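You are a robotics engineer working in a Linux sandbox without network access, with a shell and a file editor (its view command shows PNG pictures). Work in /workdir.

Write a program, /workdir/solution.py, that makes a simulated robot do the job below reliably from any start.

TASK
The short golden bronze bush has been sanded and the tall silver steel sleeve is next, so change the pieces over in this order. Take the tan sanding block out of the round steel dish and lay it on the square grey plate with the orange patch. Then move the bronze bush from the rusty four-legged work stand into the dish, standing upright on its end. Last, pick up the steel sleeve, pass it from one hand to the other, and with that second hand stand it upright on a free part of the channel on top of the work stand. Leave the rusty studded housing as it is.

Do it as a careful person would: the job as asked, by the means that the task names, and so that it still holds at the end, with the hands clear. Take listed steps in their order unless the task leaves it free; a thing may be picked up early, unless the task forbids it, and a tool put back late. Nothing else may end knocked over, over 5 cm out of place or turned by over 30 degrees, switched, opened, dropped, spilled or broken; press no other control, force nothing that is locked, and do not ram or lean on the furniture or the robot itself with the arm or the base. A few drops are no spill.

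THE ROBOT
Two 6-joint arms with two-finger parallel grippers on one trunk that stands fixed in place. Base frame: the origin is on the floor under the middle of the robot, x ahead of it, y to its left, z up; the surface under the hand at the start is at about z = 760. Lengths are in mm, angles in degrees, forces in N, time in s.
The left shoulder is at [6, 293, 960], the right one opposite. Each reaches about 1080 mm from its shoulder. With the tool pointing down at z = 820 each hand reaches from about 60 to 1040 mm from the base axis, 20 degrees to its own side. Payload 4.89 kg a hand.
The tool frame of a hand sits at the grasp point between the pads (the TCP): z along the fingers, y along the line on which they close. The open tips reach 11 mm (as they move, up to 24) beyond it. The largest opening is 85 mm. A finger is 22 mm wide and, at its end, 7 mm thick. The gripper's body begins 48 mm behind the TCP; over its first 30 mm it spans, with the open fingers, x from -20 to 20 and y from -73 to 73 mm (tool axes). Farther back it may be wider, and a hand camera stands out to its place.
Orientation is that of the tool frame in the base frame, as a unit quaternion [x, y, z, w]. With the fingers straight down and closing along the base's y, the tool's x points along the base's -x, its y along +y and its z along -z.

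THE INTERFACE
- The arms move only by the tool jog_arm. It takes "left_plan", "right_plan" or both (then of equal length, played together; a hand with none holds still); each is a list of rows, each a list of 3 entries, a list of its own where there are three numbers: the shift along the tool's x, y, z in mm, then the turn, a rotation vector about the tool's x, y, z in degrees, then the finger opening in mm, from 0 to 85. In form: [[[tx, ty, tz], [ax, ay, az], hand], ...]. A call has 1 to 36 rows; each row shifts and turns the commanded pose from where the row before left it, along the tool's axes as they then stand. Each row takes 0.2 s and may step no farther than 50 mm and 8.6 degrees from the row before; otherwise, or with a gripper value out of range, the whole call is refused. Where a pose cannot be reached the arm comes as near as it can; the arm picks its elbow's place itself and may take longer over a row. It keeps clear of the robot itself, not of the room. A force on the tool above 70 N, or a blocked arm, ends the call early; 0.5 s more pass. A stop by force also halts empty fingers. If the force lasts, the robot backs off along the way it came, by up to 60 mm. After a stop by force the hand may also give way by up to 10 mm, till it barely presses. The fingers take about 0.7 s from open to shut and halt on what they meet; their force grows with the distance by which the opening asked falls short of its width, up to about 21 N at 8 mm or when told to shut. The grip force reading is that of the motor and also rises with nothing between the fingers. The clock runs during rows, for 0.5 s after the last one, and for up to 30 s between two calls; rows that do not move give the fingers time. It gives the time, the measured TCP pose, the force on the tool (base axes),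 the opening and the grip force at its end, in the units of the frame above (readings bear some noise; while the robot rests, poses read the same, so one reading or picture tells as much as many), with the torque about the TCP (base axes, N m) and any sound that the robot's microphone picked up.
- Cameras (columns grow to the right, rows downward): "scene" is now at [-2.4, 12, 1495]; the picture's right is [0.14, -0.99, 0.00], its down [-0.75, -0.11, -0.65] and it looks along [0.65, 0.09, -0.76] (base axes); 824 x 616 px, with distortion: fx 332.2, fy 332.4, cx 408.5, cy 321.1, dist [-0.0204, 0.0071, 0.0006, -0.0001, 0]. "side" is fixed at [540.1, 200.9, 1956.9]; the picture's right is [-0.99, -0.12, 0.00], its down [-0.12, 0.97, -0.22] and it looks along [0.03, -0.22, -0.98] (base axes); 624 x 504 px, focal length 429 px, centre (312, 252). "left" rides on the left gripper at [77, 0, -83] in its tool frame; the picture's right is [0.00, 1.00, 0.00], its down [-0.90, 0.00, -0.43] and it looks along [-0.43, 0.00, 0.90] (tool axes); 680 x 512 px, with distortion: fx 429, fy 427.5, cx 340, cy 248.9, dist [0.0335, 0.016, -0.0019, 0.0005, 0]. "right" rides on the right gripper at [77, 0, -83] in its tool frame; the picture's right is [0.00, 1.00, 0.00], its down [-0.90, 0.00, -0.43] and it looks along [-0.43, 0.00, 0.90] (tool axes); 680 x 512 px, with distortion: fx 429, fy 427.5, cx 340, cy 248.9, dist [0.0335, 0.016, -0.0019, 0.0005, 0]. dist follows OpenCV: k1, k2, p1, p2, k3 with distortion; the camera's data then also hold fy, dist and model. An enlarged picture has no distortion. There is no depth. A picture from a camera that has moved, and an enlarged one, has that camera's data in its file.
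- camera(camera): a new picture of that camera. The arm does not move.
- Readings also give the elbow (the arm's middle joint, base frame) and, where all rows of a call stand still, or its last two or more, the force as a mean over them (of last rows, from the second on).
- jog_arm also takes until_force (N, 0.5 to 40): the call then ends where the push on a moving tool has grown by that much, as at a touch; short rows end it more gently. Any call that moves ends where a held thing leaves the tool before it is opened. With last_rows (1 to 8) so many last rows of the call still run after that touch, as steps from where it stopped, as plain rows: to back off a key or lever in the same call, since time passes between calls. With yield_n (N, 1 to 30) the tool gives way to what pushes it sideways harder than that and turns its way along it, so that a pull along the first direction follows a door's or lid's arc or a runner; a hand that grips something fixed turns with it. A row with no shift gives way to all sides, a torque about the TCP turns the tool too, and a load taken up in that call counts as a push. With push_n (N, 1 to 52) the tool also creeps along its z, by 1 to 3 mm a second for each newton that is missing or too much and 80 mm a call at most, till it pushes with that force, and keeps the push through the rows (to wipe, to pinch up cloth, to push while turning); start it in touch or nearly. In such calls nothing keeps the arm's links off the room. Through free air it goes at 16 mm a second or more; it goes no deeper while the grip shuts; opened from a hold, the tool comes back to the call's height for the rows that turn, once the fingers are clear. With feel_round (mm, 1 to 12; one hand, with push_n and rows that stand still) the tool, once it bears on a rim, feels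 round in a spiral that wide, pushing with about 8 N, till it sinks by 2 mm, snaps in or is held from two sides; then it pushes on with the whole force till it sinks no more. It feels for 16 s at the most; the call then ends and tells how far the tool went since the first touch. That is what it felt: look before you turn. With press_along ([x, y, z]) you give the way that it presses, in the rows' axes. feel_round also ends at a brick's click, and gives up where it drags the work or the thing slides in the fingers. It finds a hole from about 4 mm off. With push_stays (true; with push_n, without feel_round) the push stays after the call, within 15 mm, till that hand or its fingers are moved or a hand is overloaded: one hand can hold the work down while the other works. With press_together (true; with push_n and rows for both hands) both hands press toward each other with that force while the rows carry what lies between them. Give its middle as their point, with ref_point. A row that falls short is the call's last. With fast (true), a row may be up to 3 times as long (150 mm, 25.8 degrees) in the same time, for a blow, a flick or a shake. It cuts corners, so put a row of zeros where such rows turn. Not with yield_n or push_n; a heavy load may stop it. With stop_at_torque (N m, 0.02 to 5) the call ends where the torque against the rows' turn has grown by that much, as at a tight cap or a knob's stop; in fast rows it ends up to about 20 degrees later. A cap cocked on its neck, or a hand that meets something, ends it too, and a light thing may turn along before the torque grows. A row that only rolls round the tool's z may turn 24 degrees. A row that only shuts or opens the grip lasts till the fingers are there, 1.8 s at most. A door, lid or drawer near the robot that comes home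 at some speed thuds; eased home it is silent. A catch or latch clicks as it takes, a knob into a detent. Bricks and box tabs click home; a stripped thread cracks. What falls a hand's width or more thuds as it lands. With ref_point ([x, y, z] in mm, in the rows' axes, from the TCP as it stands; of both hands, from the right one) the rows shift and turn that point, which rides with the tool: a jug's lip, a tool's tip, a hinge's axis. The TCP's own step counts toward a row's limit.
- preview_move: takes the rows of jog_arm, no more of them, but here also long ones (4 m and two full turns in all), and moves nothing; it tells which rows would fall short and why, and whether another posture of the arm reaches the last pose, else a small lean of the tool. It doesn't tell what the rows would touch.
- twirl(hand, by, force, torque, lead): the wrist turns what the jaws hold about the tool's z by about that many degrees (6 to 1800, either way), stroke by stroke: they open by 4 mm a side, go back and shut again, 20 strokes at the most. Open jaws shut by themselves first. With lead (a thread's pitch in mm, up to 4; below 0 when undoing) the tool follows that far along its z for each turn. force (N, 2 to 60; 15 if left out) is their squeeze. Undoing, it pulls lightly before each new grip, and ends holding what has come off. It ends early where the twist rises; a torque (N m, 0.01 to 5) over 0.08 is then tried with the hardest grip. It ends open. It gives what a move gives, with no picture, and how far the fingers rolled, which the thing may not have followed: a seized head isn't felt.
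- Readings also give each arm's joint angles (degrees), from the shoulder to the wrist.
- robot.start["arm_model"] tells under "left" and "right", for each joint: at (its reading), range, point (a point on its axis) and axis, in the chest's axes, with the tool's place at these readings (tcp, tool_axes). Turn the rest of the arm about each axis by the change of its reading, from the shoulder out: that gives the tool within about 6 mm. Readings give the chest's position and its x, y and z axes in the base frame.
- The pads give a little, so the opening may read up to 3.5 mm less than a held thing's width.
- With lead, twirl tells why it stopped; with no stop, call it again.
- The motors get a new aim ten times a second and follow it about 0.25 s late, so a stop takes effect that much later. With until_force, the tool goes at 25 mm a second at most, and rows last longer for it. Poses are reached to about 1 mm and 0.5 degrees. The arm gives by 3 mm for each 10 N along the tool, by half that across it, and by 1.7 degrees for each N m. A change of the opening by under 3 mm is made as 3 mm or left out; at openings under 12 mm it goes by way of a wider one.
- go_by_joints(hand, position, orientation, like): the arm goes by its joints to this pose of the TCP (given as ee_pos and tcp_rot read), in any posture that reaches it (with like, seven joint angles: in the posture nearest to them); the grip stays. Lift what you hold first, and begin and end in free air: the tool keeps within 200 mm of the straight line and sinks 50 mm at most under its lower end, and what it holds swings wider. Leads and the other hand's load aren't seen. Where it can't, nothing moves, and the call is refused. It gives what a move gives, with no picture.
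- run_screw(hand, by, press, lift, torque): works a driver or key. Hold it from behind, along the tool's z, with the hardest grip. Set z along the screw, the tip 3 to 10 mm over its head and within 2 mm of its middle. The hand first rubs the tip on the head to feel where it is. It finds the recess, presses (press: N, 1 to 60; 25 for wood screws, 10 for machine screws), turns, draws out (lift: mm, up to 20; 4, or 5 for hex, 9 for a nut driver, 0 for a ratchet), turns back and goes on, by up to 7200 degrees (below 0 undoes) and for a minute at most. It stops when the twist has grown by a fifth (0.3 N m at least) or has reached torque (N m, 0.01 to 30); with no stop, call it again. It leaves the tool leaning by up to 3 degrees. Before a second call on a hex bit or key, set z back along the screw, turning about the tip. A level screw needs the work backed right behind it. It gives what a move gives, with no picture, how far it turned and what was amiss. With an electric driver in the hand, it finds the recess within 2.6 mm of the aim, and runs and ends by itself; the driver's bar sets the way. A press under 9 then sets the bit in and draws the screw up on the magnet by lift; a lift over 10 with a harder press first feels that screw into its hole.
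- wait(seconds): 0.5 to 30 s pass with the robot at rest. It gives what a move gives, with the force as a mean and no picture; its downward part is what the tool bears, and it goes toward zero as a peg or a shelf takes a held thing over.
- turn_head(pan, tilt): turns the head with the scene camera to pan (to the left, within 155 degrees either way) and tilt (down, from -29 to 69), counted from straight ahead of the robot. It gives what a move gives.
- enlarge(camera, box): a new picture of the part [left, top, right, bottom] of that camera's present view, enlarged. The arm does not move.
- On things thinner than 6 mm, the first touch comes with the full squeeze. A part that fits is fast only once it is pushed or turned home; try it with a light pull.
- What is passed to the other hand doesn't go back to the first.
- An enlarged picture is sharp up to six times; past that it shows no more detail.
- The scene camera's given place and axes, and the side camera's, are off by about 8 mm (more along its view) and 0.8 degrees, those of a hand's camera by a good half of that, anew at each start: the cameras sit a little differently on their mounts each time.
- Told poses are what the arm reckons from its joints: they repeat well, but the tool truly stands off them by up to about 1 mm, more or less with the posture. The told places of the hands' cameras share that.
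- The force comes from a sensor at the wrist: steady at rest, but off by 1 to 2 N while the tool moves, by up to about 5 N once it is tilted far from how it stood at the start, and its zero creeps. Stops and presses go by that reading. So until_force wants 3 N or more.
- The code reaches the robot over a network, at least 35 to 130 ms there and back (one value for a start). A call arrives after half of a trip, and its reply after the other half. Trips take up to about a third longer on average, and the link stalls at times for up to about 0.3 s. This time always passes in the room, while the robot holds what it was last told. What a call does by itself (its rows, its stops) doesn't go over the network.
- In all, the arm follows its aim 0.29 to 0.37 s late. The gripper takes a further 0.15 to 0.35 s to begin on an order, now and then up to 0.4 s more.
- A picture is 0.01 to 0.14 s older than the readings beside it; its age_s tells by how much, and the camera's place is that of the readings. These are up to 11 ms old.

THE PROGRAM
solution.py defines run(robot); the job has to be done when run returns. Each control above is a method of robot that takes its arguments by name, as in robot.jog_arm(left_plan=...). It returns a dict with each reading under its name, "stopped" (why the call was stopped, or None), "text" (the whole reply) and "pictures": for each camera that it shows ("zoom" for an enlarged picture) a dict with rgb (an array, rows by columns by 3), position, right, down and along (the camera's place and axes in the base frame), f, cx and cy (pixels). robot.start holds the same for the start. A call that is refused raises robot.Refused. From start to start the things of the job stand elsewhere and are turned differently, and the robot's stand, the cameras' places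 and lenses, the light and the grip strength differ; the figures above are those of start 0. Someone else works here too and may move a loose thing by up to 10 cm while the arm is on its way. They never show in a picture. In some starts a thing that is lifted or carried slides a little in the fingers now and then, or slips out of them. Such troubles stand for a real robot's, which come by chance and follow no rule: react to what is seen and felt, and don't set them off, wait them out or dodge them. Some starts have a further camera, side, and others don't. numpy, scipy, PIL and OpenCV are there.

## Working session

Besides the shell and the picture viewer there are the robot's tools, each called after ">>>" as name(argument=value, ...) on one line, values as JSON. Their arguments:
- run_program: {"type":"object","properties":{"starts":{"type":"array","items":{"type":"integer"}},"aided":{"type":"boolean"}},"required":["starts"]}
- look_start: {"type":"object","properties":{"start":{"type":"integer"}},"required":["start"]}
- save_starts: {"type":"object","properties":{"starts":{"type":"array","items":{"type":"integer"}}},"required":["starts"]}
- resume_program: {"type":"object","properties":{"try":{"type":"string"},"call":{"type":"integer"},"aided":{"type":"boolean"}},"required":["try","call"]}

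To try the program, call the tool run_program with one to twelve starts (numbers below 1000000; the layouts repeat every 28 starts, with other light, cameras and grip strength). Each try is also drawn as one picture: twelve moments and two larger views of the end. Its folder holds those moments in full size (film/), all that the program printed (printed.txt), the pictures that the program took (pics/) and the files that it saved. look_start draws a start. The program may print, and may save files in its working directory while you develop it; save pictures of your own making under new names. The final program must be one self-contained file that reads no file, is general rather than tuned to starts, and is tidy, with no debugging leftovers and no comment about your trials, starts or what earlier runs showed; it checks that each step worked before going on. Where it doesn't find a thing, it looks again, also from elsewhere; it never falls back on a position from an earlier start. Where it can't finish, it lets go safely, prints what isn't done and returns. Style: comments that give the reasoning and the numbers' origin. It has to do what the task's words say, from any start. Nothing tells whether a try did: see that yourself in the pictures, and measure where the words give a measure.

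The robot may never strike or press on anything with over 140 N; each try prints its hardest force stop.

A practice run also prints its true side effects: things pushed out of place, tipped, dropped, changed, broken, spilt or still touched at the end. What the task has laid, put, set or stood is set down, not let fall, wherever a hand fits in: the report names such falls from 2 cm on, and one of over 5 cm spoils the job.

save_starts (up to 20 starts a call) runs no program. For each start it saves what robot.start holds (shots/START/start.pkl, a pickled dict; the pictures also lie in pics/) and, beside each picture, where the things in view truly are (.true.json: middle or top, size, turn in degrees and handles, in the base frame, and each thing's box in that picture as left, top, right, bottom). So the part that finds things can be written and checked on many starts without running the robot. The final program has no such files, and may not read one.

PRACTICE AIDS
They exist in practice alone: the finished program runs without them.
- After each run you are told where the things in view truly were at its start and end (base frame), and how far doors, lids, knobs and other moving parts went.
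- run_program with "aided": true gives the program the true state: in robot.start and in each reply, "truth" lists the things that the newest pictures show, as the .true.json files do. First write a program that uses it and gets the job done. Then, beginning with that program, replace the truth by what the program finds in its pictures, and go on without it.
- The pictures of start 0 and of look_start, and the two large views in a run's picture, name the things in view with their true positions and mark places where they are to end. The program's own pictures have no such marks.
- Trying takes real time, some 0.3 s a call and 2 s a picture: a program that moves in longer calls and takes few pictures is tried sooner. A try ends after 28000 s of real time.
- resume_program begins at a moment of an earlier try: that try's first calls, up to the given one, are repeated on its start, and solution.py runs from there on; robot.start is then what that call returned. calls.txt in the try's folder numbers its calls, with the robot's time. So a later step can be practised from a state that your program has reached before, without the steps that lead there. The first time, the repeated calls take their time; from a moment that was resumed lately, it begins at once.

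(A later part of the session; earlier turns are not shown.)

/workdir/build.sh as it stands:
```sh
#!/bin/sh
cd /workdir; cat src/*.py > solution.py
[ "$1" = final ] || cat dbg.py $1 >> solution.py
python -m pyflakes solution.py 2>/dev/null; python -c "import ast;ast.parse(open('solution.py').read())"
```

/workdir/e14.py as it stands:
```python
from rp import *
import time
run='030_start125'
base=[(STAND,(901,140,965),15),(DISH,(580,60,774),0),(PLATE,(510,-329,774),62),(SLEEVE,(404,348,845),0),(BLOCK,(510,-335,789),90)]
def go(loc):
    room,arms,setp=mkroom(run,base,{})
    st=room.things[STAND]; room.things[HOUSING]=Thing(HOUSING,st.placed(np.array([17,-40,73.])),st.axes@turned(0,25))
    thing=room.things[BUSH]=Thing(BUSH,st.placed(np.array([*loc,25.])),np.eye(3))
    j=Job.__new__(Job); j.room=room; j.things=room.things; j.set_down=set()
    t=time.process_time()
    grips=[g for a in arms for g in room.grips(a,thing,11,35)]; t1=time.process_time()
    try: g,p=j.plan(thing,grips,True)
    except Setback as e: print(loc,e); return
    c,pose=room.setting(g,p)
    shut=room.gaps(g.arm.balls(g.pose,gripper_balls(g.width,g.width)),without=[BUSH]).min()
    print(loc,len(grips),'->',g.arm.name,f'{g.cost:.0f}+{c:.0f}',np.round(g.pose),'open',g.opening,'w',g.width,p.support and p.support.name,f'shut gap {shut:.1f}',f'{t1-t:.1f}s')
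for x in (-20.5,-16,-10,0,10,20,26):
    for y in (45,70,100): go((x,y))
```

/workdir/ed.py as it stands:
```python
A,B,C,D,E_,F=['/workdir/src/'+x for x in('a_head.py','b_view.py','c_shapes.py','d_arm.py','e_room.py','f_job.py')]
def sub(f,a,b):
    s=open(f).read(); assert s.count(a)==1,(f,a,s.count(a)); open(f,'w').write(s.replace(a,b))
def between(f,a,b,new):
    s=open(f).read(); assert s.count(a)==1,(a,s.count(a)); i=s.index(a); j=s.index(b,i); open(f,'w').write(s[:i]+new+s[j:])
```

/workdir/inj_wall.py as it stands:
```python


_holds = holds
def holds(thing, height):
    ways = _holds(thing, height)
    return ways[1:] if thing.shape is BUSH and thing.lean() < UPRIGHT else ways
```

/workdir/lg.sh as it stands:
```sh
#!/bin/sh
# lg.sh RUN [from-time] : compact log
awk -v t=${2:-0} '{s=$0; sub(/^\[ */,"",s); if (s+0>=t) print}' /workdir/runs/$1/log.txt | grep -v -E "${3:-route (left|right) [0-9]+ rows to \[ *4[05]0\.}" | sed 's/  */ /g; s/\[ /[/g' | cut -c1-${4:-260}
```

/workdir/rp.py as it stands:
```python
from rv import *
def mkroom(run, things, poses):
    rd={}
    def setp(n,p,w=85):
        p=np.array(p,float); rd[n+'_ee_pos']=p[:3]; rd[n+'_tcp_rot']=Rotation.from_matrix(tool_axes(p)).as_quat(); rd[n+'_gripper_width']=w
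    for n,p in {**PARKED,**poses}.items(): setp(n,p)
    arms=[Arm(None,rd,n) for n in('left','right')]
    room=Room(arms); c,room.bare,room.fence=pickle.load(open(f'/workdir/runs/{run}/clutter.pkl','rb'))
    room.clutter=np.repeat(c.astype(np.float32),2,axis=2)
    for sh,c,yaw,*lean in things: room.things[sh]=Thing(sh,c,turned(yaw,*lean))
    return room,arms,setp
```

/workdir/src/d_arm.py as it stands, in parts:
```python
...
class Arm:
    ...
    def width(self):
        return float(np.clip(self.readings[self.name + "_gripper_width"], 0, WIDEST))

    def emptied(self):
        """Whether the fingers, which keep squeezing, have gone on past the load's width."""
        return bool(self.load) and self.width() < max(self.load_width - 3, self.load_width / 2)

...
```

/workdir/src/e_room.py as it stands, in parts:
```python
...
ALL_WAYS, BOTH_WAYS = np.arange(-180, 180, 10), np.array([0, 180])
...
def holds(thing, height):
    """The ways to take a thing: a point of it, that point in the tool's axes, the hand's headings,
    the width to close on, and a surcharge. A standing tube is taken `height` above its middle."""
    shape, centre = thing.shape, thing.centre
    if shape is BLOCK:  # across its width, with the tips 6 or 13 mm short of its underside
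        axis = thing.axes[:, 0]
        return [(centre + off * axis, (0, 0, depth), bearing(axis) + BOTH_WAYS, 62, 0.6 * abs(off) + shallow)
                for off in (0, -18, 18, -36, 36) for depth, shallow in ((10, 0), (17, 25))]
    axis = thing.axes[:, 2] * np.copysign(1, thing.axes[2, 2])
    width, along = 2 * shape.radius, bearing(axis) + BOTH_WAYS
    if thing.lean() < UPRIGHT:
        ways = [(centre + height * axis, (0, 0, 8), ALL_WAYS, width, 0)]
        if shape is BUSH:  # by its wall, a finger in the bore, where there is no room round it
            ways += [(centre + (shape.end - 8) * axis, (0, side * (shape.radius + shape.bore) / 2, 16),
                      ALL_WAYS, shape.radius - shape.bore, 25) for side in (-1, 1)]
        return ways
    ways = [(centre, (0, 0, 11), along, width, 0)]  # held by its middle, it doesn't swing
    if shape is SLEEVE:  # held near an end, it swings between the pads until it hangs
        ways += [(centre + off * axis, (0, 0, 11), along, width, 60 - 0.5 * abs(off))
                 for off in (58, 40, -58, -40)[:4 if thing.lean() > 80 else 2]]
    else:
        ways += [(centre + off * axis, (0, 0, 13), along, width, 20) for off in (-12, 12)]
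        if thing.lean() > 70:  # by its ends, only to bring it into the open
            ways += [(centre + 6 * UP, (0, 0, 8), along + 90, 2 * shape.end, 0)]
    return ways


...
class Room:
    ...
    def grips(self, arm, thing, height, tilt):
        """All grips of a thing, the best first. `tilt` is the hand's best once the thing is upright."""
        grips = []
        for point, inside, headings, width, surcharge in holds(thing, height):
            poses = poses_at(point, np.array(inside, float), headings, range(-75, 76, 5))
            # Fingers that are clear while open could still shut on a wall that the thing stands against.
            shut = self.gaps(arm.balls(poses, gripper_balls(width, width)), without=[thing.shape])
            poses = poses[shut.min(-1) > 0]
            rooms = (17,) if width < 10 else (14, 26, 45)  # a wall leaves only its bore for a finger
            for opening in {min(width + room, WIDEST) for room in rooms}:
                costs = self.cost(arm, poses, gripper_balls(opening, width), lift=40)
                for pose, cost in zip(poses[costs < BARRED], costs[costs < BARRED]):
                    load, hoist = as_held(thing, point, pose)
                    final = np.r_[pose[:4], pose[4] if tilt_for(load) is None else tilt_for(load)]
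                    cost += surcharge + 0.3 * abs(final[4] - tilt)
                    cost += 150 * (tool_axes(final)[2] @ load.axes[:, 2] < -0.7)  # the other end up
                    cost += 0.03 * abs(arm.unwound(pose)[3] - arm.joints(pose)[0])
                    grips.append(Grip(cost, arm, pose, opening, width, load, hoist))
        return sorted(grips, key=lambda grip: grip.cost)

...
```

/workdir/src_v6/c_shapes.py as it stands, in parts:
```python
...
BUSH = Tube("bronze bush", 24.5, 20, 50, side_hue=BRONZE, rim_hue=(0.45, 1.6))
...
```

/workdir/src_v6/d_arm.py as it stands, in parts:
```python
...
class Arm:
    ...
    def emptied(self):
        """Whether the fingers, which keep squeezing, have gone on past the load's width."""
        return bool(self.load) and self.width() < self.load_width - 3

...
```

View /workdir/runs/031_start20/film.png

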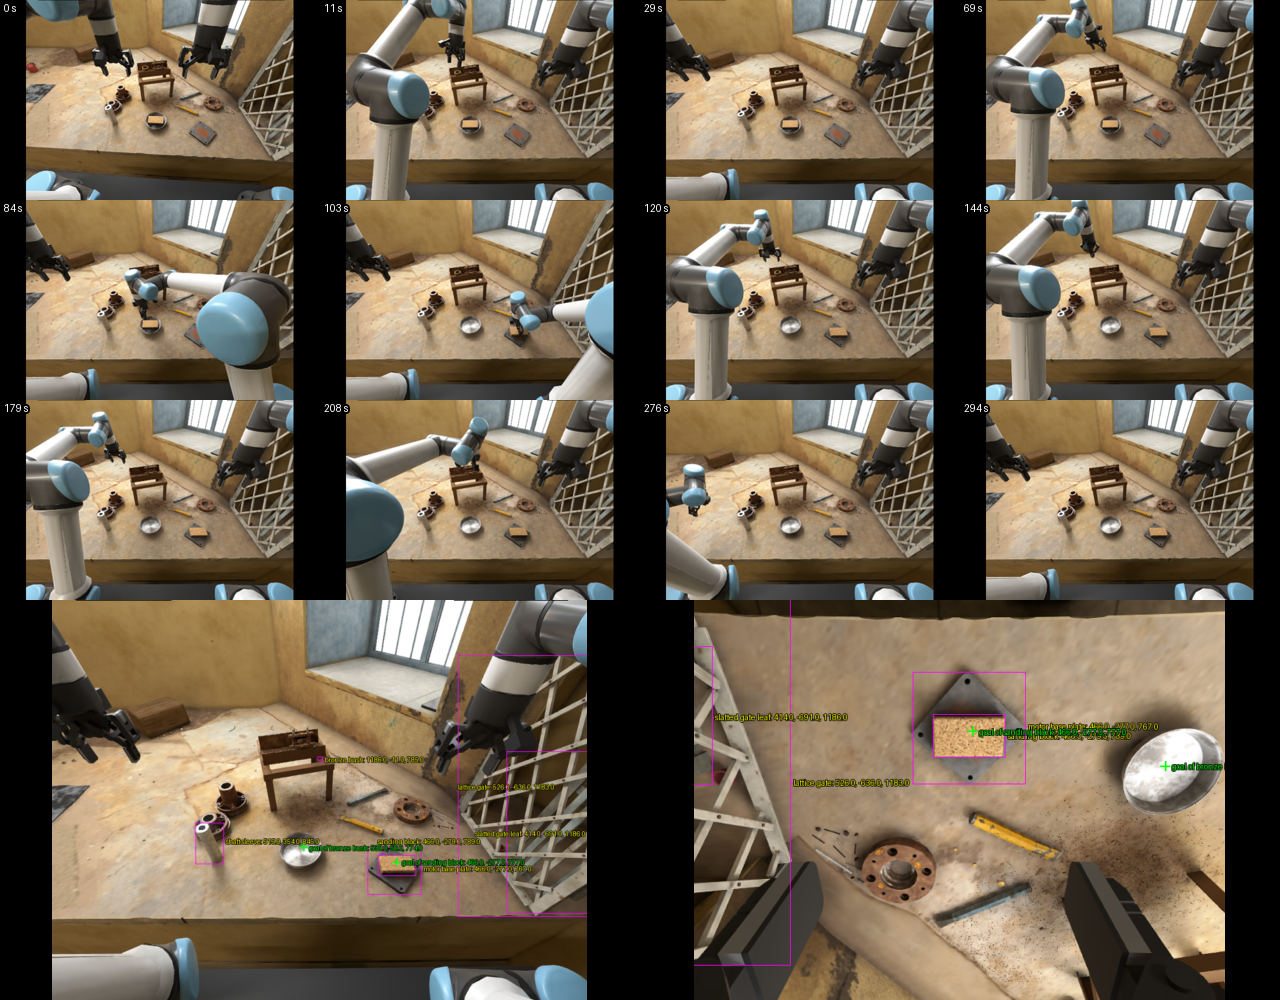

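```bash
cd /workdir && for d in runs/*_start20; do echo "$d: $(tr '\n' ' ' < $d/printed.txt | cut -c1-250)"; grep -h "check_load bush" $d/log.txt 2>/dev/null | cut -c1-140 | head -3; done
python - <<'EOF'
from ed import *
sub(D,"self.width() < max(self.load_width - 3, self.load_width / 2)","self.width() < self.load_width - 3")
between(E_,"        if shape is BUSH:  # by its wall","        return ways\n    ways = [(centre, (0, 0, 11)",
'''        if shape is BUSH:  # by its wall, with a finger 29 or 17 mm down its bore, where there is no room
            inner = np.sqrt(shape.bore ** 2 - 11 ** 2)  # the 22 mm wide pad bears on its edges
            ways += [(centre + (shape.end - 8) * axis, (0, side * (shape.radius + inner) / 2, depth),
                      ALL_WAYS, shape.radius - inner, surcharge)
                     for side in (-1, 1) for depth, surcharge in ((4, 25), (16, 85))]
''')
sub(E_,"rooms = (17,) if width < 10","rooms = (14,) if width < 10")
EOF
./build.sh final; python e14.py
```

```text
runs/020_start20: INJECT block [ 477.5 -222.6  817.9] Trying again: let go for practice. Can't finish: no hand has room to take the sanding block and set it down. Not done: lay the sanding block on the grey plate. Not done: stand the bronze bush in the dish. Not done:
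runs/021_start20: INJECT move grey plate [ 60.6 -15.8   0. ] Trying again: the left hand fell short of its aim. Trying again: the left hand fell short of its aim. Trying again: the left hand fell short of its aim. Trying again: the right hand fell short of its aim. Tr
runs/022_start20: INJECT move grey plate [ 60.6 -15.8   0. ] Trying again: the grey plate isn't where it was. INJECT move bronze bush [-7.5 27.9  0. ] Trying again: the bronze bush isn't where it was. INJECT move steel dish [55.6 -2.   0. ] Trying again: what was held
[ 339.9] check_load bush[530.7  47.2 847.9] lean5 yaw-50 s0.00 in tool [ 1.9 22.3 34.3] s0.64 
[ 344.4] check_load bush[531.8  47.3 806.1] lean3 yaw-50 s0.00 in tool [ 1.3 22.3 37.6] s0.51 
runs/023_start20: INJECT block [ 480.1 -199.8  816.5] Trying again: let go for practice. Trying again: the sanding block isn't where it was. INJECT bush [578.3  62.5 857.7] Trying again: let go for practice. INJECT sleeve [610.7 219.9 880.9] Trying again: let go for p
[ 372.4] check_load bush[529.6  49.8 849. ] lean0 yaw-40 s0.00 in tool [-10.9   0.   18. ] s0.54 
[ 377.2] check_load bush[531.2  48.4 808.6] lean0 yaw-40 s0.00 in tool [-10.9   0.   18. ] s0.47 
runs/031_start20: Trying again: what was held has slipped out of the fingers. Can't finish: the bronze bush is nowhere to be seen. Not done: stand the bronze bush in the dish. Not done: pass the steel sleeve from hand to hand and stand it on the channel. 
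(-20.5, 45) 212 -> left 96+6 [ 872.  199. 1011.  -10.   10.] open 21.796706911509933 w 7.796706911509933 steel dish shut gap 18.0 1.2s
(-20.5, 70) 347 -> left 79+7 [ 860.  202. 1009.   10.   20.] open 75.0 w 49.0 steel dish shut gap 7.3 1.4s
(-20.5, 100) 551 -> left 25+10 [ 853.  230. 1009.   20.   20.] open 85.0 w 49.0 steel dish shut gap 7.3 1.5s
(-16, 45) 222 -> left 96+6 [ 877.  200. 1011.  -10.   10.] open 21.796706911509933 w 7.796706911509933 steel dish shut gap 19.8 1.2s
(-16, 70) 374 -> left 71+7 [ 864.  203. 1008.   10.   25.] open 63.0 w 49.0 steel dish shut gap 9.8 1.5s
(-16, 100) 625 -> left 21+11 [ 856.  231. 1008.   20.   25.] open 85.0 w 49.0 steel dish shut gap 9.8 1.7s
(-10, 45) 232 -> left 99+6 [ 883.  201. 1011.  -10.   10.] open 21.796706911509933 w 7.796706911509933 steel dish shut gap 19.8 1.3s
(-10, 70) 431 -> left 58+7 [ 870.  205. 1009.    0.   20.] open 75.0 w 49.0 steel dish shut gap 12.7 2.1s
(-10, 100) 736 -> left 20+11 [ 862.  233. 1008.   20.   25.] open 85.0 w 49.0 steel dish shut gap 15.0 2.8s
(0, 45) 282 -> left 103+6 [ 892.  204. 1011.  -10.   15.] open 21.796706911509933 w 7.796706911509933 steel dish shut gap 19.5 1.4s
(0, 70) 536 -> left 45+7 [ 880.  208. 1009.  -10.   20.] open 75.0 w 49.0 steel dish shut gap 16.0 2.7s
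(0, 100) 1035 -> left 16+12 [ 871.  236. 1008.   10.   30.] open 85.0 w 49.0 steel dish shut gap 19.4 3.8s
(10, 45) 232 -> left 113+6 [ 898.  207. 1011.    0.   15.] open 21.796706911509933 w 7.796706911509933 steel dish shut gap 13.3 1.3s
(10, 70) 519 -> left 49+9 [ 888.  211. 1008.  -10.   35.] open 75.0 w 49.0 steel dish shut gap 15.4 2.1s
(10, 100) 985 -> left 14+11 [ 881.  239. 1008.    0.   30.] open 85.0 w 49.0 steel dish shut gap 19.4 3.1s
(20, 45) 152 -> left 131+6 [ 889.  183. 1011.  -70.   15.] open 21.796706911509933 w 7.796706911509933 steel dish shut gap 12.4 1.1s
(20, 70) 326 -> left 83+12 [ 896.  213. 1006.    0.   50.] open 63.0 w 49.0 steel dish shut gap 10.1 1.4s
(20, 100) 685 -> left 22+9 [ 890.  241. 1008.   10.   35.] open 75.0 w 49.0 steel dish shut gap 13.8 2.3s
(26, 45) 111 -> left 144+6 [ 895.  184. 1011.  -70.   15.] open 21.796706911509933 w 7.796706911509933 steel dish shut gap 12.4 1.0s
(26, 70) 254 -> left 105+6 [ 894.  199. 1011.  -40.   15.] open 21.796706911509933 w 7.796706911509933 steel dish shut gap 19.5 1.3s
(26, 100) 551 -> left 24+13 [ 896.  243. 1008.   10.   35.] open 85.0 w 49.0 steel dish shut gap 8.0 1.8s
```

```bash
cd /workdir && python - <<'EOF'
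from ed import *
sub(E_,'''        if shape is BUSH:  # by its wall, with a finger 29 or 17 mm down its bore, where there is no room
            inner = np.sqrt(shape.bore ** 2 - 11 ** 2)  # the 22 mm wide pad bears on its edges
''','''        if shape is BUSH:  # where there is no room round it: by its wall, 29 mm deep or at least 17
            inner = np.sqrt(shape.bore ** 2 - 11 ** 2)  # in the bore, the 22 mm pad bears on its edges
''')
EOF
./build.sh inj_wall.py
```

```text
(no output)
```

>>> run_program(starts=[20,4,22])

```text
start 20: the program ran to its end; ended at 245 s after 133 calls; force stops 0; side effects: none; picture: runs/032_start20/film.png
truly, at the start (base frame, mm): sanding block middle [530.0, 50.0, 793.0], turned -90.0 degrees; motor base plate middle [466.0, -277.0, 767.0], turned -43.0 degrees; bronze bush middle [883.0, 157.0, 990.0], turned -90.0 degrees; nut dish top [530.0, 50.0, 774.0], turned -90.0 degrees; shaft sleeve middle [515.0, 354.0, 845.0], turned 108.0 degrees
truly, at the end (base frame, mm): sanding block middle [466.0, -278.0, 789.0], turned -90.0 degrees; motor base plate middle [466.0, -277.0, 767.0], turned -43.0 degrees; bronze bush middle [531.0, 50.0, 799.0], turned -105.0 degrees; nut dish top [530.0, 50.0, 774.0], turned -90.0 degrees; shaft sleeve middle [881.0, 158.0, 1050.0], turned 161.0 degrees; work stand channel top [901.0, 90.0, 965.0], turned -75.0 degrees; lattice gate middle [526.0, -636.0, 1183.0], turned to 0.0 degrees (shut 32.0, open -35.0); slatted gate leaf middle [414.0, -691.0, 1186.0], turned to 0.0 degrees (shut 0.0, open 170.0)
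truly, parts that move: lattice gate turns from 32 (shut) to -35 (open) degrees: 0 at the start, 0 to 0 on the way, 0 at the end; slatted gate leaf turns from 0 (shut) to 170 (open) degrees: 0 at the start, 0 to 0 on the way, 0 at the end
Done: the block is on the plate, the bush in the dish and the sleeve on the channel.

start 4: the program ran to its end; ended at 263 s after 140 calls; force stops 0; side effects: none; picture: runs/032_start4/film.png
truly, at the start (base frame, mm): sanding block middle [580.0, 50.0, 793.0], turned -90.0 degrees; motor base plate middle [476.0, -184.0, 767.0], turned -91.0 degrees; bronze bush middle [933.0, 157.0, 990.0], turned -90.0 degrees; nut dish top [580.0, 50.0, 774.0], turned -90.0 degrees; shaft sleeve middle [407.0, 135.0, 845.0], turned -87.0 degrees; work stand channel top [951.0, 90.0, 965.0], turned -75.0 degrees; lattice gate middle [576.0, -636.0, 1183.0], turned to 0.0 degrees (shut 32.0, open -35.0)
truly, at the end (base frame, mm): sanding block middle [478.0, -185.0, 789.0], turned -90.0 degrees; motor base plate middle [476.0, -184.0, 767.0], turned -91.0 degrees; bronze bush middle [581.0, 51.0, 799.0], turned -85.0 degrees; nut dish top [582.0, 50.0, 774.0], turned -90.0 degrees; shaft sleeve middle [931.0, 159.0, 1050.0], turned -32.0 degrees; work stand channel top [951.0, 90.0, 965.0], turned -75.0 degrees; lattice gate middle [576.0, -636.0, 1183.0], turned to 0.0 degrees (shut 32.0, open -35.0); slatted gate leaf middle [464.0, -691.0, 1186.0], turned to 0.0 degrees (shut 0.0, open 170.0)
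truly, parts that move: lattice gate turns from 32 (shut) to -35 (open) degrees: 0 at the start, 0 to 0 on the way, 0 at the end; slatted gate leaf turns from 0 (shut) to 170 (open) degrees: 0 at the start, 0 to 0 on the way, 0 at the end
Done: the block is on the plate, the bush in the dish and the sleeve on the channel.

start 22: the program ran to its end; ended at 250 s after 133 calls; force stops 0; side effects: none; picture: runs/032_start22/film.png
truly, at the start (base frame, mm): sanding block middle [530.0, 50.0, 793.0], turned -90.0 degrees; motor base plate middle [491.0, -270.0, 767.0], turned -71.0 degrees; bronze bush middle [883.0, 157.0, 990.0], turned -90.0 degrees; nut dish top [530.0, 50.0, 774.0], turned -90.0 degrees; shaft sleeve middle [454.0, 337.0, 845.0], turned 30.0 degrees; work stand channel top [901.0, 90.0, 965.0], turned -75.0 degrees
truly, at the end (base frame, mm): sanding block middle [490.0, -271.0, 789.0], turned -90.0 degrees; motor base plate middle [491.0, -270.0, 767.0], turned -71.0 degrees; bronze bush middle [530.0, 49.0, 799.0], turned -124.0 degrees; nut dish top [530.0, 50.0, 774.0], turned -90.0 degrees; shaft sleeve middle [881.0, 158.0, 1050.0], turned 96.0 degrees; work stand channel top [901.0, 90.0, 965.0], turned -75.0 degrees; lattice gate middle [526.0, -636.0, 1183.0], turned to 0.0 degrees (shut 32.0, open -35.0); slatted gate leaf middle [414.0, -691.0, 1186.0], turned to 0.0 degrees (shut 0.0, open 170.0)
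truly, parts that move: lattice gate turns from 32 (shut) to -35 (open) degrees: 0 at the start, 0 to 0 on the way, 0 at the end; slatted gate leaf turns from 0 (shut) to 170 (open) degrees: 0 at the start, 0 to 0 on the way, 0 at the end
Done: the block is on the plate, the bush in the dish and the sleeve on the channel.
```

```bash
cd /workdir && for s in 20 4 22; do ./lg.sh 032_start$s 100 | grep -E "GRASP left bronze|check_load bush"; ./lg.sh 032_start$s 100 | grep -A16 "GRASP left bronze" | grep jog | tail -4; done; ./build.sh final; cp -r src src_v7; awk 'length>110' solution.py | wc -l; md5sum solution.py; wc -l solution.py; grep -n -E "open\(|pickle|truth|INJECT|_holds" solution.py
```

```text
[116.7] GRASP left bronze bush 97 [886.4 177.4 1010.9 -10. 15. ] 21.796706911509933 7.796706911509933 0
[144.2] check_load bush[531.4 47.8 845.6] lean0 yaw-30 s0.00 in tool [2.6 -20.6 19.4] s0.67 
[147.9] check_load bush[529.2 49.3 808.9] lean0 yaw-30 s0.00 in tool [2.6 -20.6 19.4] s0.61 
[132.6] jog left 6 [879.1 178.1 1035.9 -9.7 14.8] w22.1 F[1.6 -1. -0.2] 
[134.7] jog left 6 [885.8 176.4 1010.9 -10.2 15.2] w22.1 F[1.1 -0.7 0.3] 
[136.6] jog left 2 [885.8 176.7 1011.1 -10.2 15.1] w9.6 F[1.4 0.1 0.5] 
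[138.1] jog left 4 [886.1 176.3 1028.7 -10.2 15.3] w9.6 F[1.4 -0.4 -3.5] 
[110.3] GRASP left bronze bush 115 [933.1 177.4 1010.8 0. 20. ] 21.796706911509933 7.796706911509933 0
[136.7] check_load bush[582.3 49.1 845.1] lean1 yaw0 s0.00 in tool [2.8 -20.6 20.8] s0.61 
[140.4] check_load bush[582.1 50.1 807.9] lean0 yaw0 s0.00 in tool [2.8 -20.6 20.8] s0.55 
[124.9] jog left 6 [923.8 177.3 1035.6 0.1 20. ] w21.2 F[-0.3 0.7 2.4] 
[127.0] jog left 6 [932.3 178.2 1010.1 0.1 20. ] w21.2 F[-1.1 0.6 2.7] 
[128.9] jog left 2 [932.3 178.1 1010.3 -0.4 19.9] w9.6 F[0. 0.2 1.9] 
[130.5] jog left 4 [933. 178.2 1028.8 -0.4 19.9] w9.6 F[-0.1 0.1 -1.4] 
[120.2] GRASP left bronze bush 98 [887.2 178. 1010.9 -10. 15. ] 21.796706911509933 7.796706911509933 0
[147.1] check_load bush[531.2 46.9 846.8] lean3 yaw-50 s0.00 in tool [1.8 -20.6 19.7] s0.65 
[151.4] check_load bush[530.2 48.8 807.8] lean0 yaw-50 s0.00 in tool [1.8 -20.6 19.7] s0.60 
[134.8] jog left 6 [879.8 178.5 1035.9 -9.6 14.8] w22.0 F[-0.4 1.2 -0.2] 
[137.0] jog left 6 [886.9 176.9 1010.8 -10.3 15.5] w22.0 F[-0.1 1. -0.4] 
[138.9] jog left 2 [886.9 177. 1011. -10.3 15.5] w10.1 F[0.2 1.1 -0.2] 
[140.5] jog left 4 [886.9 176.1 1029. -10.3 15.5] w9.7 F[-0.4 1.2 -3.5] 
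0
6830d280b3dc25ec14b5a827e186b26d  solution.py
1529 solution.py
```

>>> run_program(starts=[131,132,133,134,135,136,137,138,139,140])

```text
start 131: the program ran to its end; ended at 261 s after 140 calls; force stops 0; side effects: none; picture: runs/033_start131/film.png
truly, at the start (base frame, mm): sanding block middle [580.0, 0.0, 793.0], turned -90.0 degrees; motor base plate middle [462.0, -341.0, 767.0], turned 173.0 degrees; bronze bush middle [933.0, 107.0, 990.0], turned -90.0 degrees; nut dish top [580.0, 0.0, 774.0], turned -90.0 degrees; shaft sleeve middle [571.0, 214.0, 845.0], turned 99.0 degrees; work stand channel top [951.0, 40.0, 965.0], turned -75.0 degrees
truly, at the end (base frame, mm): sanding block middle [461.0, -346.0, 789.0], turned -120.0 degrees; motor base plate middle [462.0, -341.0, 767.0], turned 173.0 degrees; bronze bush middle [580.0, -1.0, 799.0], turned -89.0 degrees; nut dish top [580.0, 0.0, 774.0], turned -90.0 degrees; shaft sleeve middle [931.0, 110.0, 1050.0], turned 157.0 degrees; work stand channel top [951.0, 40.0, 965.0], turned -75.0 degrees; lattice gate middle [576.0, -686.0, 1183.0], turned to 0.0 degrees (shut 32.0, open -35.0); slatted gate leaf middle [464.0, -741.0, 1186.0], turned to 0.0 degrees (shut 0.0, open 170.0)
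truly, parts that move: lattice gate turns from 32 (shut) to -35 (open) degrees: 0 at the start, 0 to 0 on the way, 0 at the end; slatted gate leaf turns from 0 (shut) to 170 (open) degrees: 0 at the start, 0 to 0 on the way, 0 at the end
Done: the block is on the plate, the bush in the dish and the sleeve on the channel.

start 132: the program ran to its end; ended at 246 s after 133 calls; force stops 0; side effects: none; picture: runs/033_start132/film.png
truly, at the start (base frame, mm): sanding block middle [530.0, 50.0, 793.0], turned -90.0 degrees; motor base plate middle [466.0, -277.0, 767.0], turned -43.0 degrees; bronze bush middle [883.0, 157.0, 990.0], turned -90.0 degrees; nut dish top [530.0, 50.0, 774.0], turned -90.0 degrees; shaft sleeve middle [515.0, 354.0, 845.0], turned 108.0 degrees; work stand channel top [901.0, 90.0, 965.0], turned -75.0 degrees
truly, at the end (base frame, mm): sanding block middle [466.0, -276.0, 789.0], turned -90.0 degrees; motor base plate middle [466.0, -277.0, 767.0], turned -43.0 degrees; bronze bush middle [531.0, 50.0, 799.0], turned -130.0 degrees; nut dish top [530.0, 50.0, 774.0], turned -90.0 degrees; shaft sleeve middle [881.0, 158.0, 1050.0], turned 163.0 degrees; work stand channel top [901.0, 90.0, 965.0], turned -75.0 degrees; lattice gate middle [527.0, -636.0, 1183.0], turned to 0.0 degrees (shut 32.0, open -35.0); slatted gate leaf middle [414.0, -691.0, 1186.0], turned to 0.0 degrees (shut 0.0, open 170.0)
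truly, parts that move: lattice gate turns from 32 (shut) to -35 (open) degrees: 0 at the start, 0 to 0 on the way, 0 at the end; slatted gate leaf turns from 0 (shut) to 170 (open) degrees: 0 at the start, 0 to 0 on the way, 0 at the end
Done: the block is on the plate, the bush in the dish and the sleeve on the channel.

start 133: the program ran to its end; ended at 265 s after 155 calls; force stops 0; side effects: none; picture: runs/033_start133/film.png
truly, at the start (base frame, mm): sanding block middle [580.0, 100.0, 793.0], turned -90.0 degrees; motor base plate middle [517.0, -249.0, 767.0], turned 174.0 degrees; bronze bush middle [933.0, 207.0, 990.0], turned -90.0 degrees; nut dish top [580.0, 100.0, 774.0], turned -90.0 degrees; shaft sleeve middle [503.0, 387.0, 845.0], turned -105.0 degrees
truly, at the end (base frame, mm): sanding block middle [516.0, -253.0, 789.0], turned -90.0 degrees; motor base plate middle [517.0, -249.0, 767.0], turned 174.0 degrees; bronze bush middle [580.0, 99.0, 799.0], turned -89.0 degrees; nut dish top [580.0, 100.0, 774.0], turned -90.0 degrees; shaft sleeve middle [930.0, 210.0, 1050.0], turned -38.0 degrees; work stand channel top [951.0, 140.0, 965.0], turned -75.0 degrees; lattice gate middle [576.0, -586.0, 1183.0], turned to 0.0 degrees (shut 32.0, open -35.0); slatted gate leaf middle [464.0, -641.0, 1186.0], turned to 0.0 degrees (shut 0.0, open 170.0)
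truly, parts that move: lattice gate turns from 32 (shut) to -35 (open) degrees: 0 at the start, 0 to 0 on the way, 0 at the end; slatted gate leaf turns from 0 (shut) to 170 (open) degrees: 0 at the start, 0 to 0 on the way, 0 at the end
Trying again: the steel sleeve slid in the fingers or touched something.
Done: the block is on the plate, the bush in the dish and the sleeve on the channel.

start 134: the program ran to its end; ended at 283 s after 140 calls; force stops 0; side effects: none; picture: runs/033_start134/film.png
truly, at the start (base frame, mm): sanding block middle [530.0, 50.0, 793.0], turned -90.0 degrees; motor base plate middle [491.0, -270.0, 767.0], turned -71.0 degrees; bronze bush middle [883.0, 157.0, 990.0], turned -90.0 degrees; nut dish top [530.0, 50.0, 774.0], turned -90.0 degrees; shaft sleeve middle [454.0, 337.0, 845.0], turned 30.0 degrees
truly, at the end (base frame, mm): sanding block middle [491.0, -272.0, 789.0], turned -90.0 degrees; motor base plate middle [491.0, -270.0, 767.0], turned -71.0 degrees; bronze bush middle [530.0, 50.0, 799.0], turned -120.0 degrees; nut dish top [531.0, 50.0, 774.0], turned -90.0 degrees; shaft sleeve middle [882.0, 159.0, 1050.0], turned 96.0 degrees; lattice gate middle [527.0, -636.0, 1183.0], turned to 0.0 degrees (shut 32.0, open -35.0); slatted gate leaf middle [414.0, -691.0, 1186.0], turned to 0.0 degrees (shut 0.0, open 170.0)
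truly, parts that move: lattice gate turns from 32 (shut) to -35 (open) degrees: 0 at the start, 0 to 0 on the way, 0 at the end; slatted gate leaf turns from 0 (shut) to 170 (open) degrees: 0 at the start, 0 to 0 on the way, 0 at the end
Done: the block is on the plate, the bush in the dish and the sleeve on the channel.

start 135: the program ran to its end; ended at 269 s after 153 calls; force stops 0; side effects: none; picture: runs/033_start135/film.png
truly, at the start (base frame, mm): sanding block middle [580.0, 0.0, 793.0], turned -90.0 degrees; motor base plate middle [424.0, -187.0, 767.0], turned 11.0 degrees; bronze bush middle [933.0, 107.0, 990.0], turned -90.0 degrees; nut dish top [580.0, 0.0, 774.0], turned -90.0 degrees; shaft sleeve middle [725.0, 11.0, 845.0], turned 10.0 degrees; work stand channel top [951.0, 40.0, 965.0], turned -75.0 degrees
truly, at the end (base frame, mm): sanding block middle [424.0, -191.0, 789.0], turned -90.0 degrees; motor base plate middle [424.0, -187.0, 767.0], turned 11.0 degrees; bronze bush middle [581.0, 0.0, 799.0], turned -140.0 degrees; nut dish top [581.0, 0.0, 774.0], turned -90.0 degrees; shaft sleeve middle [932.0, 110.0, 1050.0], turned 68.0 degrees; work stand channel top [951.0, 40.0, 965.0], turned -75.0 degrees; lattice gate middle [577.0, -686.0, 1183.0], turned to 0.0 degrees (shut 32.0, open -35.0); slatted gate leaf middle [464.0, -741.0, 1186.0], turned to 0.0 degrees (shut 0.0, open 170.0)
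truly, parts that move: lattice gate turns from 32 (shut) to -35 (open) degrees: 0 at the start, 0 to 0 on the way, 0 at the end; slatted gate leaf turns from 0 (shut) to 170 (open) degrees: 0 at the start, 0 to 0 on the way, 0 at the end
Trying again: the steel sleeve slid in the fingers or touched something.
Done: the block is on the plate, the bush in the dish and the sleeve on the channel.

start 136: the program ran to its end; ended at 285 s after 146 calls; force stops 0; side effects: none; picture: runs/033_start136/film.png
truly, at the start (base frame, mm): sanding block middle [580.0, 0.0, 793.0], turned -90.0 degrees; motor base plate middle [444.0, -402.0, 767.0], turned -92.0 degrees; bronze bush middle [933.0, 107.0, 990.0], turned -90.0 degrees; nut dish top [580.0, 0.0, 774.0], turned -90.0 degrees; shaft sleeve middle [533.0, 422.0, 845.0], turned -11.0 degrees
truly, at the end (base frame, mm): sanding block middle [443.0, -401.0, 789.0], turned -140.0 degrees; motor base plate middle [444.0, -402.0, 767.0], turned -92.0 degrees; bronze bush middle [581.0, 1.0, 799.0], turned -130.0 degrees; nut dish top [581.0, 0.0, 774.0], turned -90.0 degrees; shaft sleeve middle [931.0, 109.0, 1050.0], turned 45.0 degrees; work stand channel top [951.0, 40.0, 965.0], turned -75.0 degrees; lattice gate middle [576.0, -686.0, 1183.0], turned to 0.0 degrees (shut 32.0, open -35.0); slatted gate leaf middle [464.0, -741.0, 1186.0], turned to 0.0 degrees (shut 0.0, open 170.0)
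truly, parts that move: lattice gate turns from 32 (shut) to -35 (open) degrees: 0 at the start, 0 to 0 on the way, 0 at the end; slatted gate leaf turns from 0 (shut) to 170 (open) degrees: 0 at the start, 0 to 0 on the way, 0 at the end
Done: the block is on the plate, the bush in the dish and the sleeve on the channel.

start 137: the program ran to its end; ended at 235 s after 133 calls; force stops 0; side effects: none; picture: runs/033_start137/film.png
truly, at the start (base frame, mm): sanding block middle [530.0, 0.0, 793.0], turned -90.0 degrees; motor base plate middle [412.0, -441.0, 767.0], turned -108.0 degrees; bronze bush middle [883.0, 107.0, 990.0], turned -90.0 degrees; nut dish top [530.0, 0.0, 774.0], turned -90.0 degrees; shaft sleeve middle [668.0, -1.0, 845.0], turned 168.0 degrees; work stand channel top [901.0, 40.0, 965.0], turned -75.0 degrees
truly, at the end (base frame, mm): sanding block middle [412.0, -442.0, 789.0], turned -90.0 degrees; motor base plate middle [412.0, -441.0, 767.0], turned -108.0 degrees; bronze bush middle [531.0, 0.0, 799.0], turned -100.0 degrees; nut dish top [531.0, 0.0, 774.0], turned -90.0 degrees; shaft sleeve middle [882.0, 109.0, 1051.0], turned -152.0 degrees; lattice gate middle [526.0, -686.0, 1183.0], turned to 0.0 degrees (shut 32.0, open -35.0); slatted gate leaf middle [414.0, -741.0, 1186.0], turned to 0.0 degrees (shut 0.0, open 170.0)
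truly, parts that move: lattice gate turns from 32 (shut) to -35 (open) degrees: 0 at the start, 0 to 0 on the way, 0 at the end; slatted gate leaf turns from 0 (shut) to 170 (open) degrees: 0 at the start, 0 to 0 on the way, 0 at the end
Done: the block is on the plate, the bush in the dish and the sleeve on the channel.

start 138: the program ran to its end; ended at 292 s after 146 calls; force stops 0; side effects: none; picture: runs/033_start138/film.png
truly, at the start (base frame, mm): sanding block middle [530.0, 100.0, 793.0], turned -90.0 degrees; motor base plate middle [437.0, -248.0, 767.0], turned -25.0 degrees; bronze bush middle [883.0, 207.0, 990.0], turned -90.0 degrees; nut dish top [530.0, 100.0, 774.0], turned -90.0 degrees; shaft sleeve middle [464.0, 409.0, 845.0], turned 45.0 degrees; lattice gate middle [527.0, -586.0, 1183.0], turned to 0.0 degrees (shut 32.0, open -35.0)
truly, at the end (base frame, mm): sanding block middle [437.0, -250.0, 789.0], turned -90.0 degrees; motor base plate middle [437.0, -248.0, 767.0], turned -25.0 degrees; bronze bush middle [529.0, 100.0, 799.0], turned -90.0 degrees; nut dish top [530.0, 100.0, 774.0], turned -90.0 degrees; shaft sleeve middle [881.0, 209.0, 1050.0], turned 121.0 degrees; lattice gate middle [527.0, -586.0, 1183.0], turned to 0.0 degrees (shut 32.0, open -35.0); slatted gate leaf middle [414.0, -641.0, 1186.0], turned to 0.0 degrees (shut 0.0, open 170.0)
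truly, parts that move: lattice gate turns from 32 (shut) to -35 (open) degrees: 0 at the start, 0 to 0 on the way, 0 at the end; slatted gate leaf turns from 0 (shut) to 170 (open) degrees: 0 at the start, 0 to 0 on the way, 0 at the end
Done: the block is on the plate, the bush in the dish and the sleeve on the channel.

start 139: the program ran to its end; ended at 256 s after 140 calls; force stops 0; side effects: none; picture: runs/033_start139/film.png
truly, at the start (base frame, mm): sanding block middle [630.0, 0.0, 793.0], turned -90.0 degrees; motor base plate middle [477.0, -397.0, 767.0], turned -38.0 degrees; bronze bush middle [983.0, 107.0, 990.0], turned -90.0 degrees; nut dish top [630.0, 0.0, 774.0], turned -90.0 degrees; shaft sleeve middle [496.0, 286.0, 845.0], turned -56.0 degrees; lattice gate middle [626.0, -686.0, 1183.0], turned to 0.0 degrees (shut 32.0, open -35.0)
truly, at the end (base frame, mm): sanding block middle [477.0, -398.0, 789.0], turned -120.0 degrees; motor base plate middle [477.0, -397.0, 767.0], turned -38.0 degrees; bronze bush middle [632.0, -1.0, 799.0], turned 160.0 degrees; nut dish top [631.0, -1.0, 774.0], turned -90.0 degrees; shaft sleeve middle [982.0, 110.0, 1050.0], turned -2.0 degrees; work stand channel top [1001.0, 40.0, 965.0], turned -75.0 degrees
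truly, parts that move: lattice gate turns from 32 (shut) to -35 (open) degrees: 0 at the start, 0 to 0 on the way, 0 at the end; slatted gate leaf turns from 0 (shut) to 170 (open) degrees: 0 at the start, 0 to 0 on the way, 0 at the end
Done: the block is on the plate, the bush in the dish and the sleeve on the channel.

start 140: the program ran to its end; ended at 302 s after 161 calls; force stops 0; side effects: none; picture: runs/033_start140/film.png
truly, at the start (base frame, mm): sanding block middle [580.0, 0.0, 793.0], turned -90.0 degrees; motor base plate middle [506.0, -276.0, 767.0], turned -103.0 degrees; bronze bush middle [933.0, 107.0, 990.0], turned -90.0 degrees; nut dish top [580.0, 0.0, 774.0], turned -90.0 degrees; shaft sleeve middle [464.0, 401.0, 845.0], turned 177.0 degrees; work stand channel top [951.0, 40.0, 965.0], turned -75.0 degrees
truly, at the end (base frame, mm): sanding block middle [506.0, -276.0, 789.0], turned -100.0 degrees; motor base plate middle [506.0, -276.0, 767.0], turned -103.0 degrees; bronze bush middle [581.0, 0.0, 799.0], turned -89.0 degrees; nut dish top [581.0, 0.0, 774.0], turned -90.0 degrees; shaft sleeve middle [934.0, 109.0, 1051.0], turned -128.0 degrees; work stand channel top [951.0, 40.0, 965.0], turned -75.0 degrees; lattice gate middle [576.0, -686.0, 1183.0], turned to 0.0 degrees (shut 32.0, open -35.0); slatted gate leaf middle [464.0, -741.0, 1186.0], turned to 0.0 degrees (shut 0.0, open 170.0)
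truly, parts that move: lattice gate turns from 32 (shut) to -35 (open) degrees: 0 at the start, 0 to 0 on the way, 0 at the end; slatted gate leaf turns from 0 (shut) to 170 (open) degrees: 0 at the start, 0 to 0 on the way, 0 at the end
Trying again: what was held has slipped out of the fingers.
Done: the block is on the plate, the bush in the dish and the sleeve on the channel.
```

View /workdir/runs/033_start140/film.png

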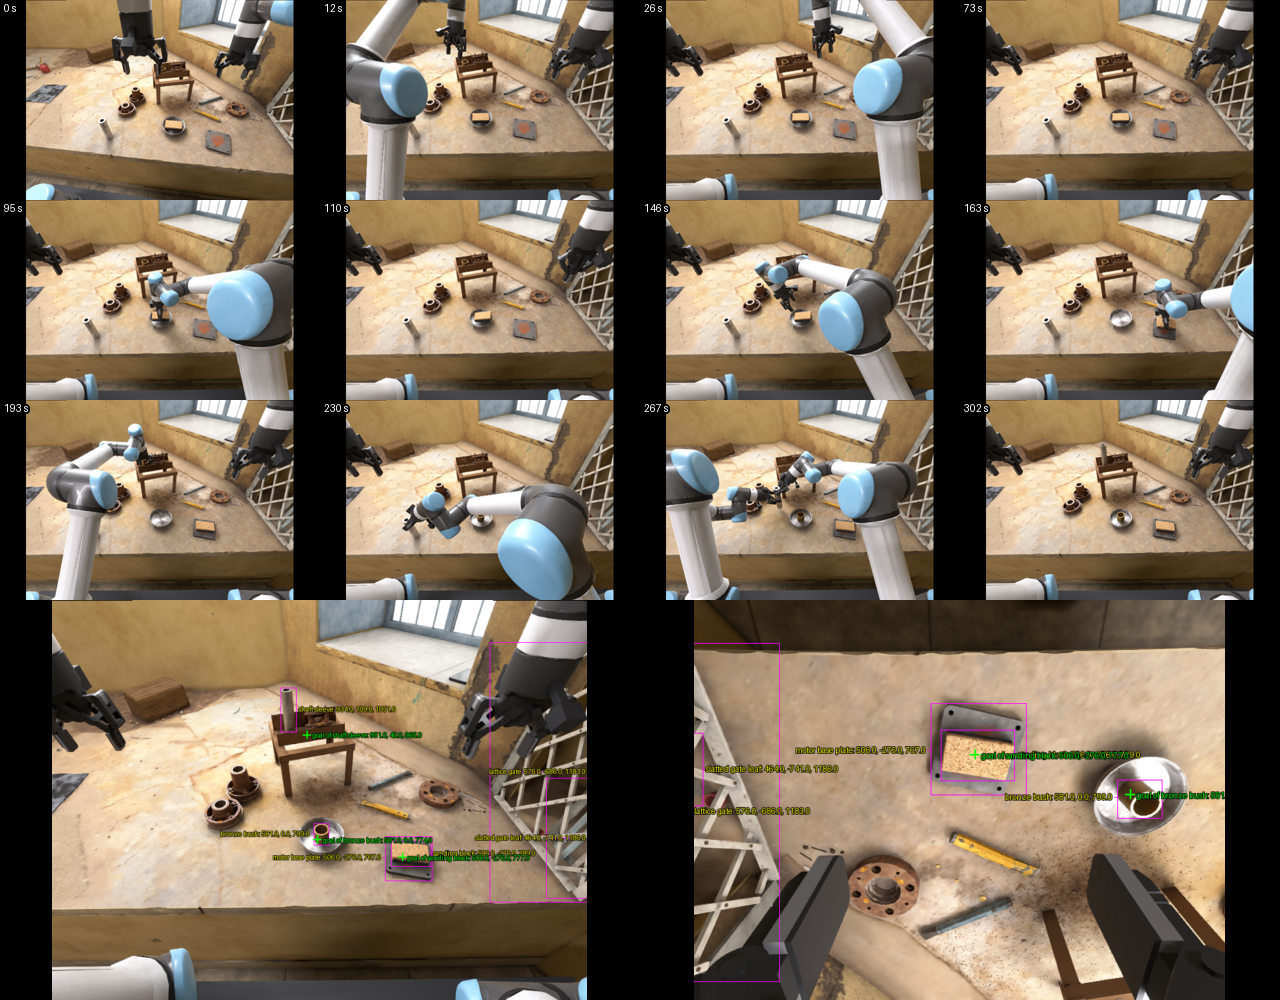

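```bash
cd /workdir && ls runs/033_start140/film runs/033_start140/pics | tr '\n' ' '; echo; python - <<'EOF'
import glob,os,cv2,numpy as np
ims=[]
for s in range(131,141):
    fs=sorted(glob.glob(f'runs/033_start{s}/pics/*zoom*.png'),key=lambda x:int(os.path.basename(x).split('_')[0]))
    row=[]
    for f in fs[-2:]:
        im=cv2.resize(cv2.imread(f),(400,300)); cv2.putText(im,f'{s} {os.path.basename(f)[:3]}',(5,20),0,0.6,(0,255,255),2); row.append(im)
    ims.append(np.hstack(row))
cv2.imwrite('o.png',np.vstack([np.hstack(ims[i:i+2]) for i in range(0,10,2)]))
EOF
```

```text
runs/033_start140/film: 00_0s.png 01_12s.png 02_26s.png 03_73s.png 04_95s.png 05_110s.png 06_146s.png 07_163s.png 08_193s.png 09_230s.png 10_267s.png 11_302s.png  runs/033_start140/pics: 000_left.json 000_left.png 000_right.json 000_right.png 000_scene.json 000_scene.png 000_side.json 000_side.png 005_scene.json 005_scene.png 006_zoom.json 006_zoom.png 007_zoom.json 007_zoom.png 009_left.json 009_left.png 011_left.json 011_left.png 014_left.json 014_left.png 016_left.json 016_left.png 020_right.json 020_right.png 022_right.json 022_right.png 025_right.json 025_right.png 027_right.json 027_right.png 032_left.json 032_left.png 034_left.json 034_left.png 035_zoom.json 035_zoom.png 038_zoom.json 038_zoom.png 039_zoom.json 039_zoom.png 042_right.json 042_right.png 044_right.json 044_right.png 046_right.json 046_right.png 049_right.json 049_right.png 051_right.json 051_right.png 062_zoom.json 062_zoom.png 063_zoom.json 063_zoom.png 066_right.json 066_right.png 068_right.json 068_right.png 070_right.json 070_right.png 073_zoom.json 073_zoom.png 074_zoom.json 074_zoom.png 077_right.json 077_right.png 079_right.json 079_right.png 081_right.json 081_right.png 083_right.json 083_right.png 086_right.json 086_right.png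 090_right.json 090_right.png 091_zoom.json 091_zoom.png 095_right.json 095_right.png 096_zoom.json 096_zoom.png 103_zoom.json 103_zoom.png 104_zoom.json 104_zoom.png 108_left.json 108_left.png 110_left.json 110_left.png 112_left.json 112_left.png 114_left.json 114_left.png 117_left.json 117_left.png 121_left.json 121_left.png 122_zoom.json 122_zoom.png 126_left.json 126_left.png 127_zoom.json 127_zoom.png 135_zoom.json 135_zoom.png 136_zoom.json 136_zoom.png 138_right.json 138_right.png 140_right.json 140_right.png 143_right.json 143_right.png 145_right.json 145_right.png 147_right.json 147_right.png 152_right.json 152_right.png 153_zoom.json 153_zoom.png 155_left.json 155_left.png 157_left.json 157_left.png 159_left.json 159_left.png 161_left.json 161_left.png 164_left.json 164_left.png 169_left.json 169_left.png 170_zoom.json 170_zoom.png 175_left.json 175_left.png 176_zoom.json 176_zoom.png 179_left.json 179_left.png 180_zoom.json 180_zoom.png 187_zoom.json 187_zoom.png 188_zoom.json 188_zoom.png 
```

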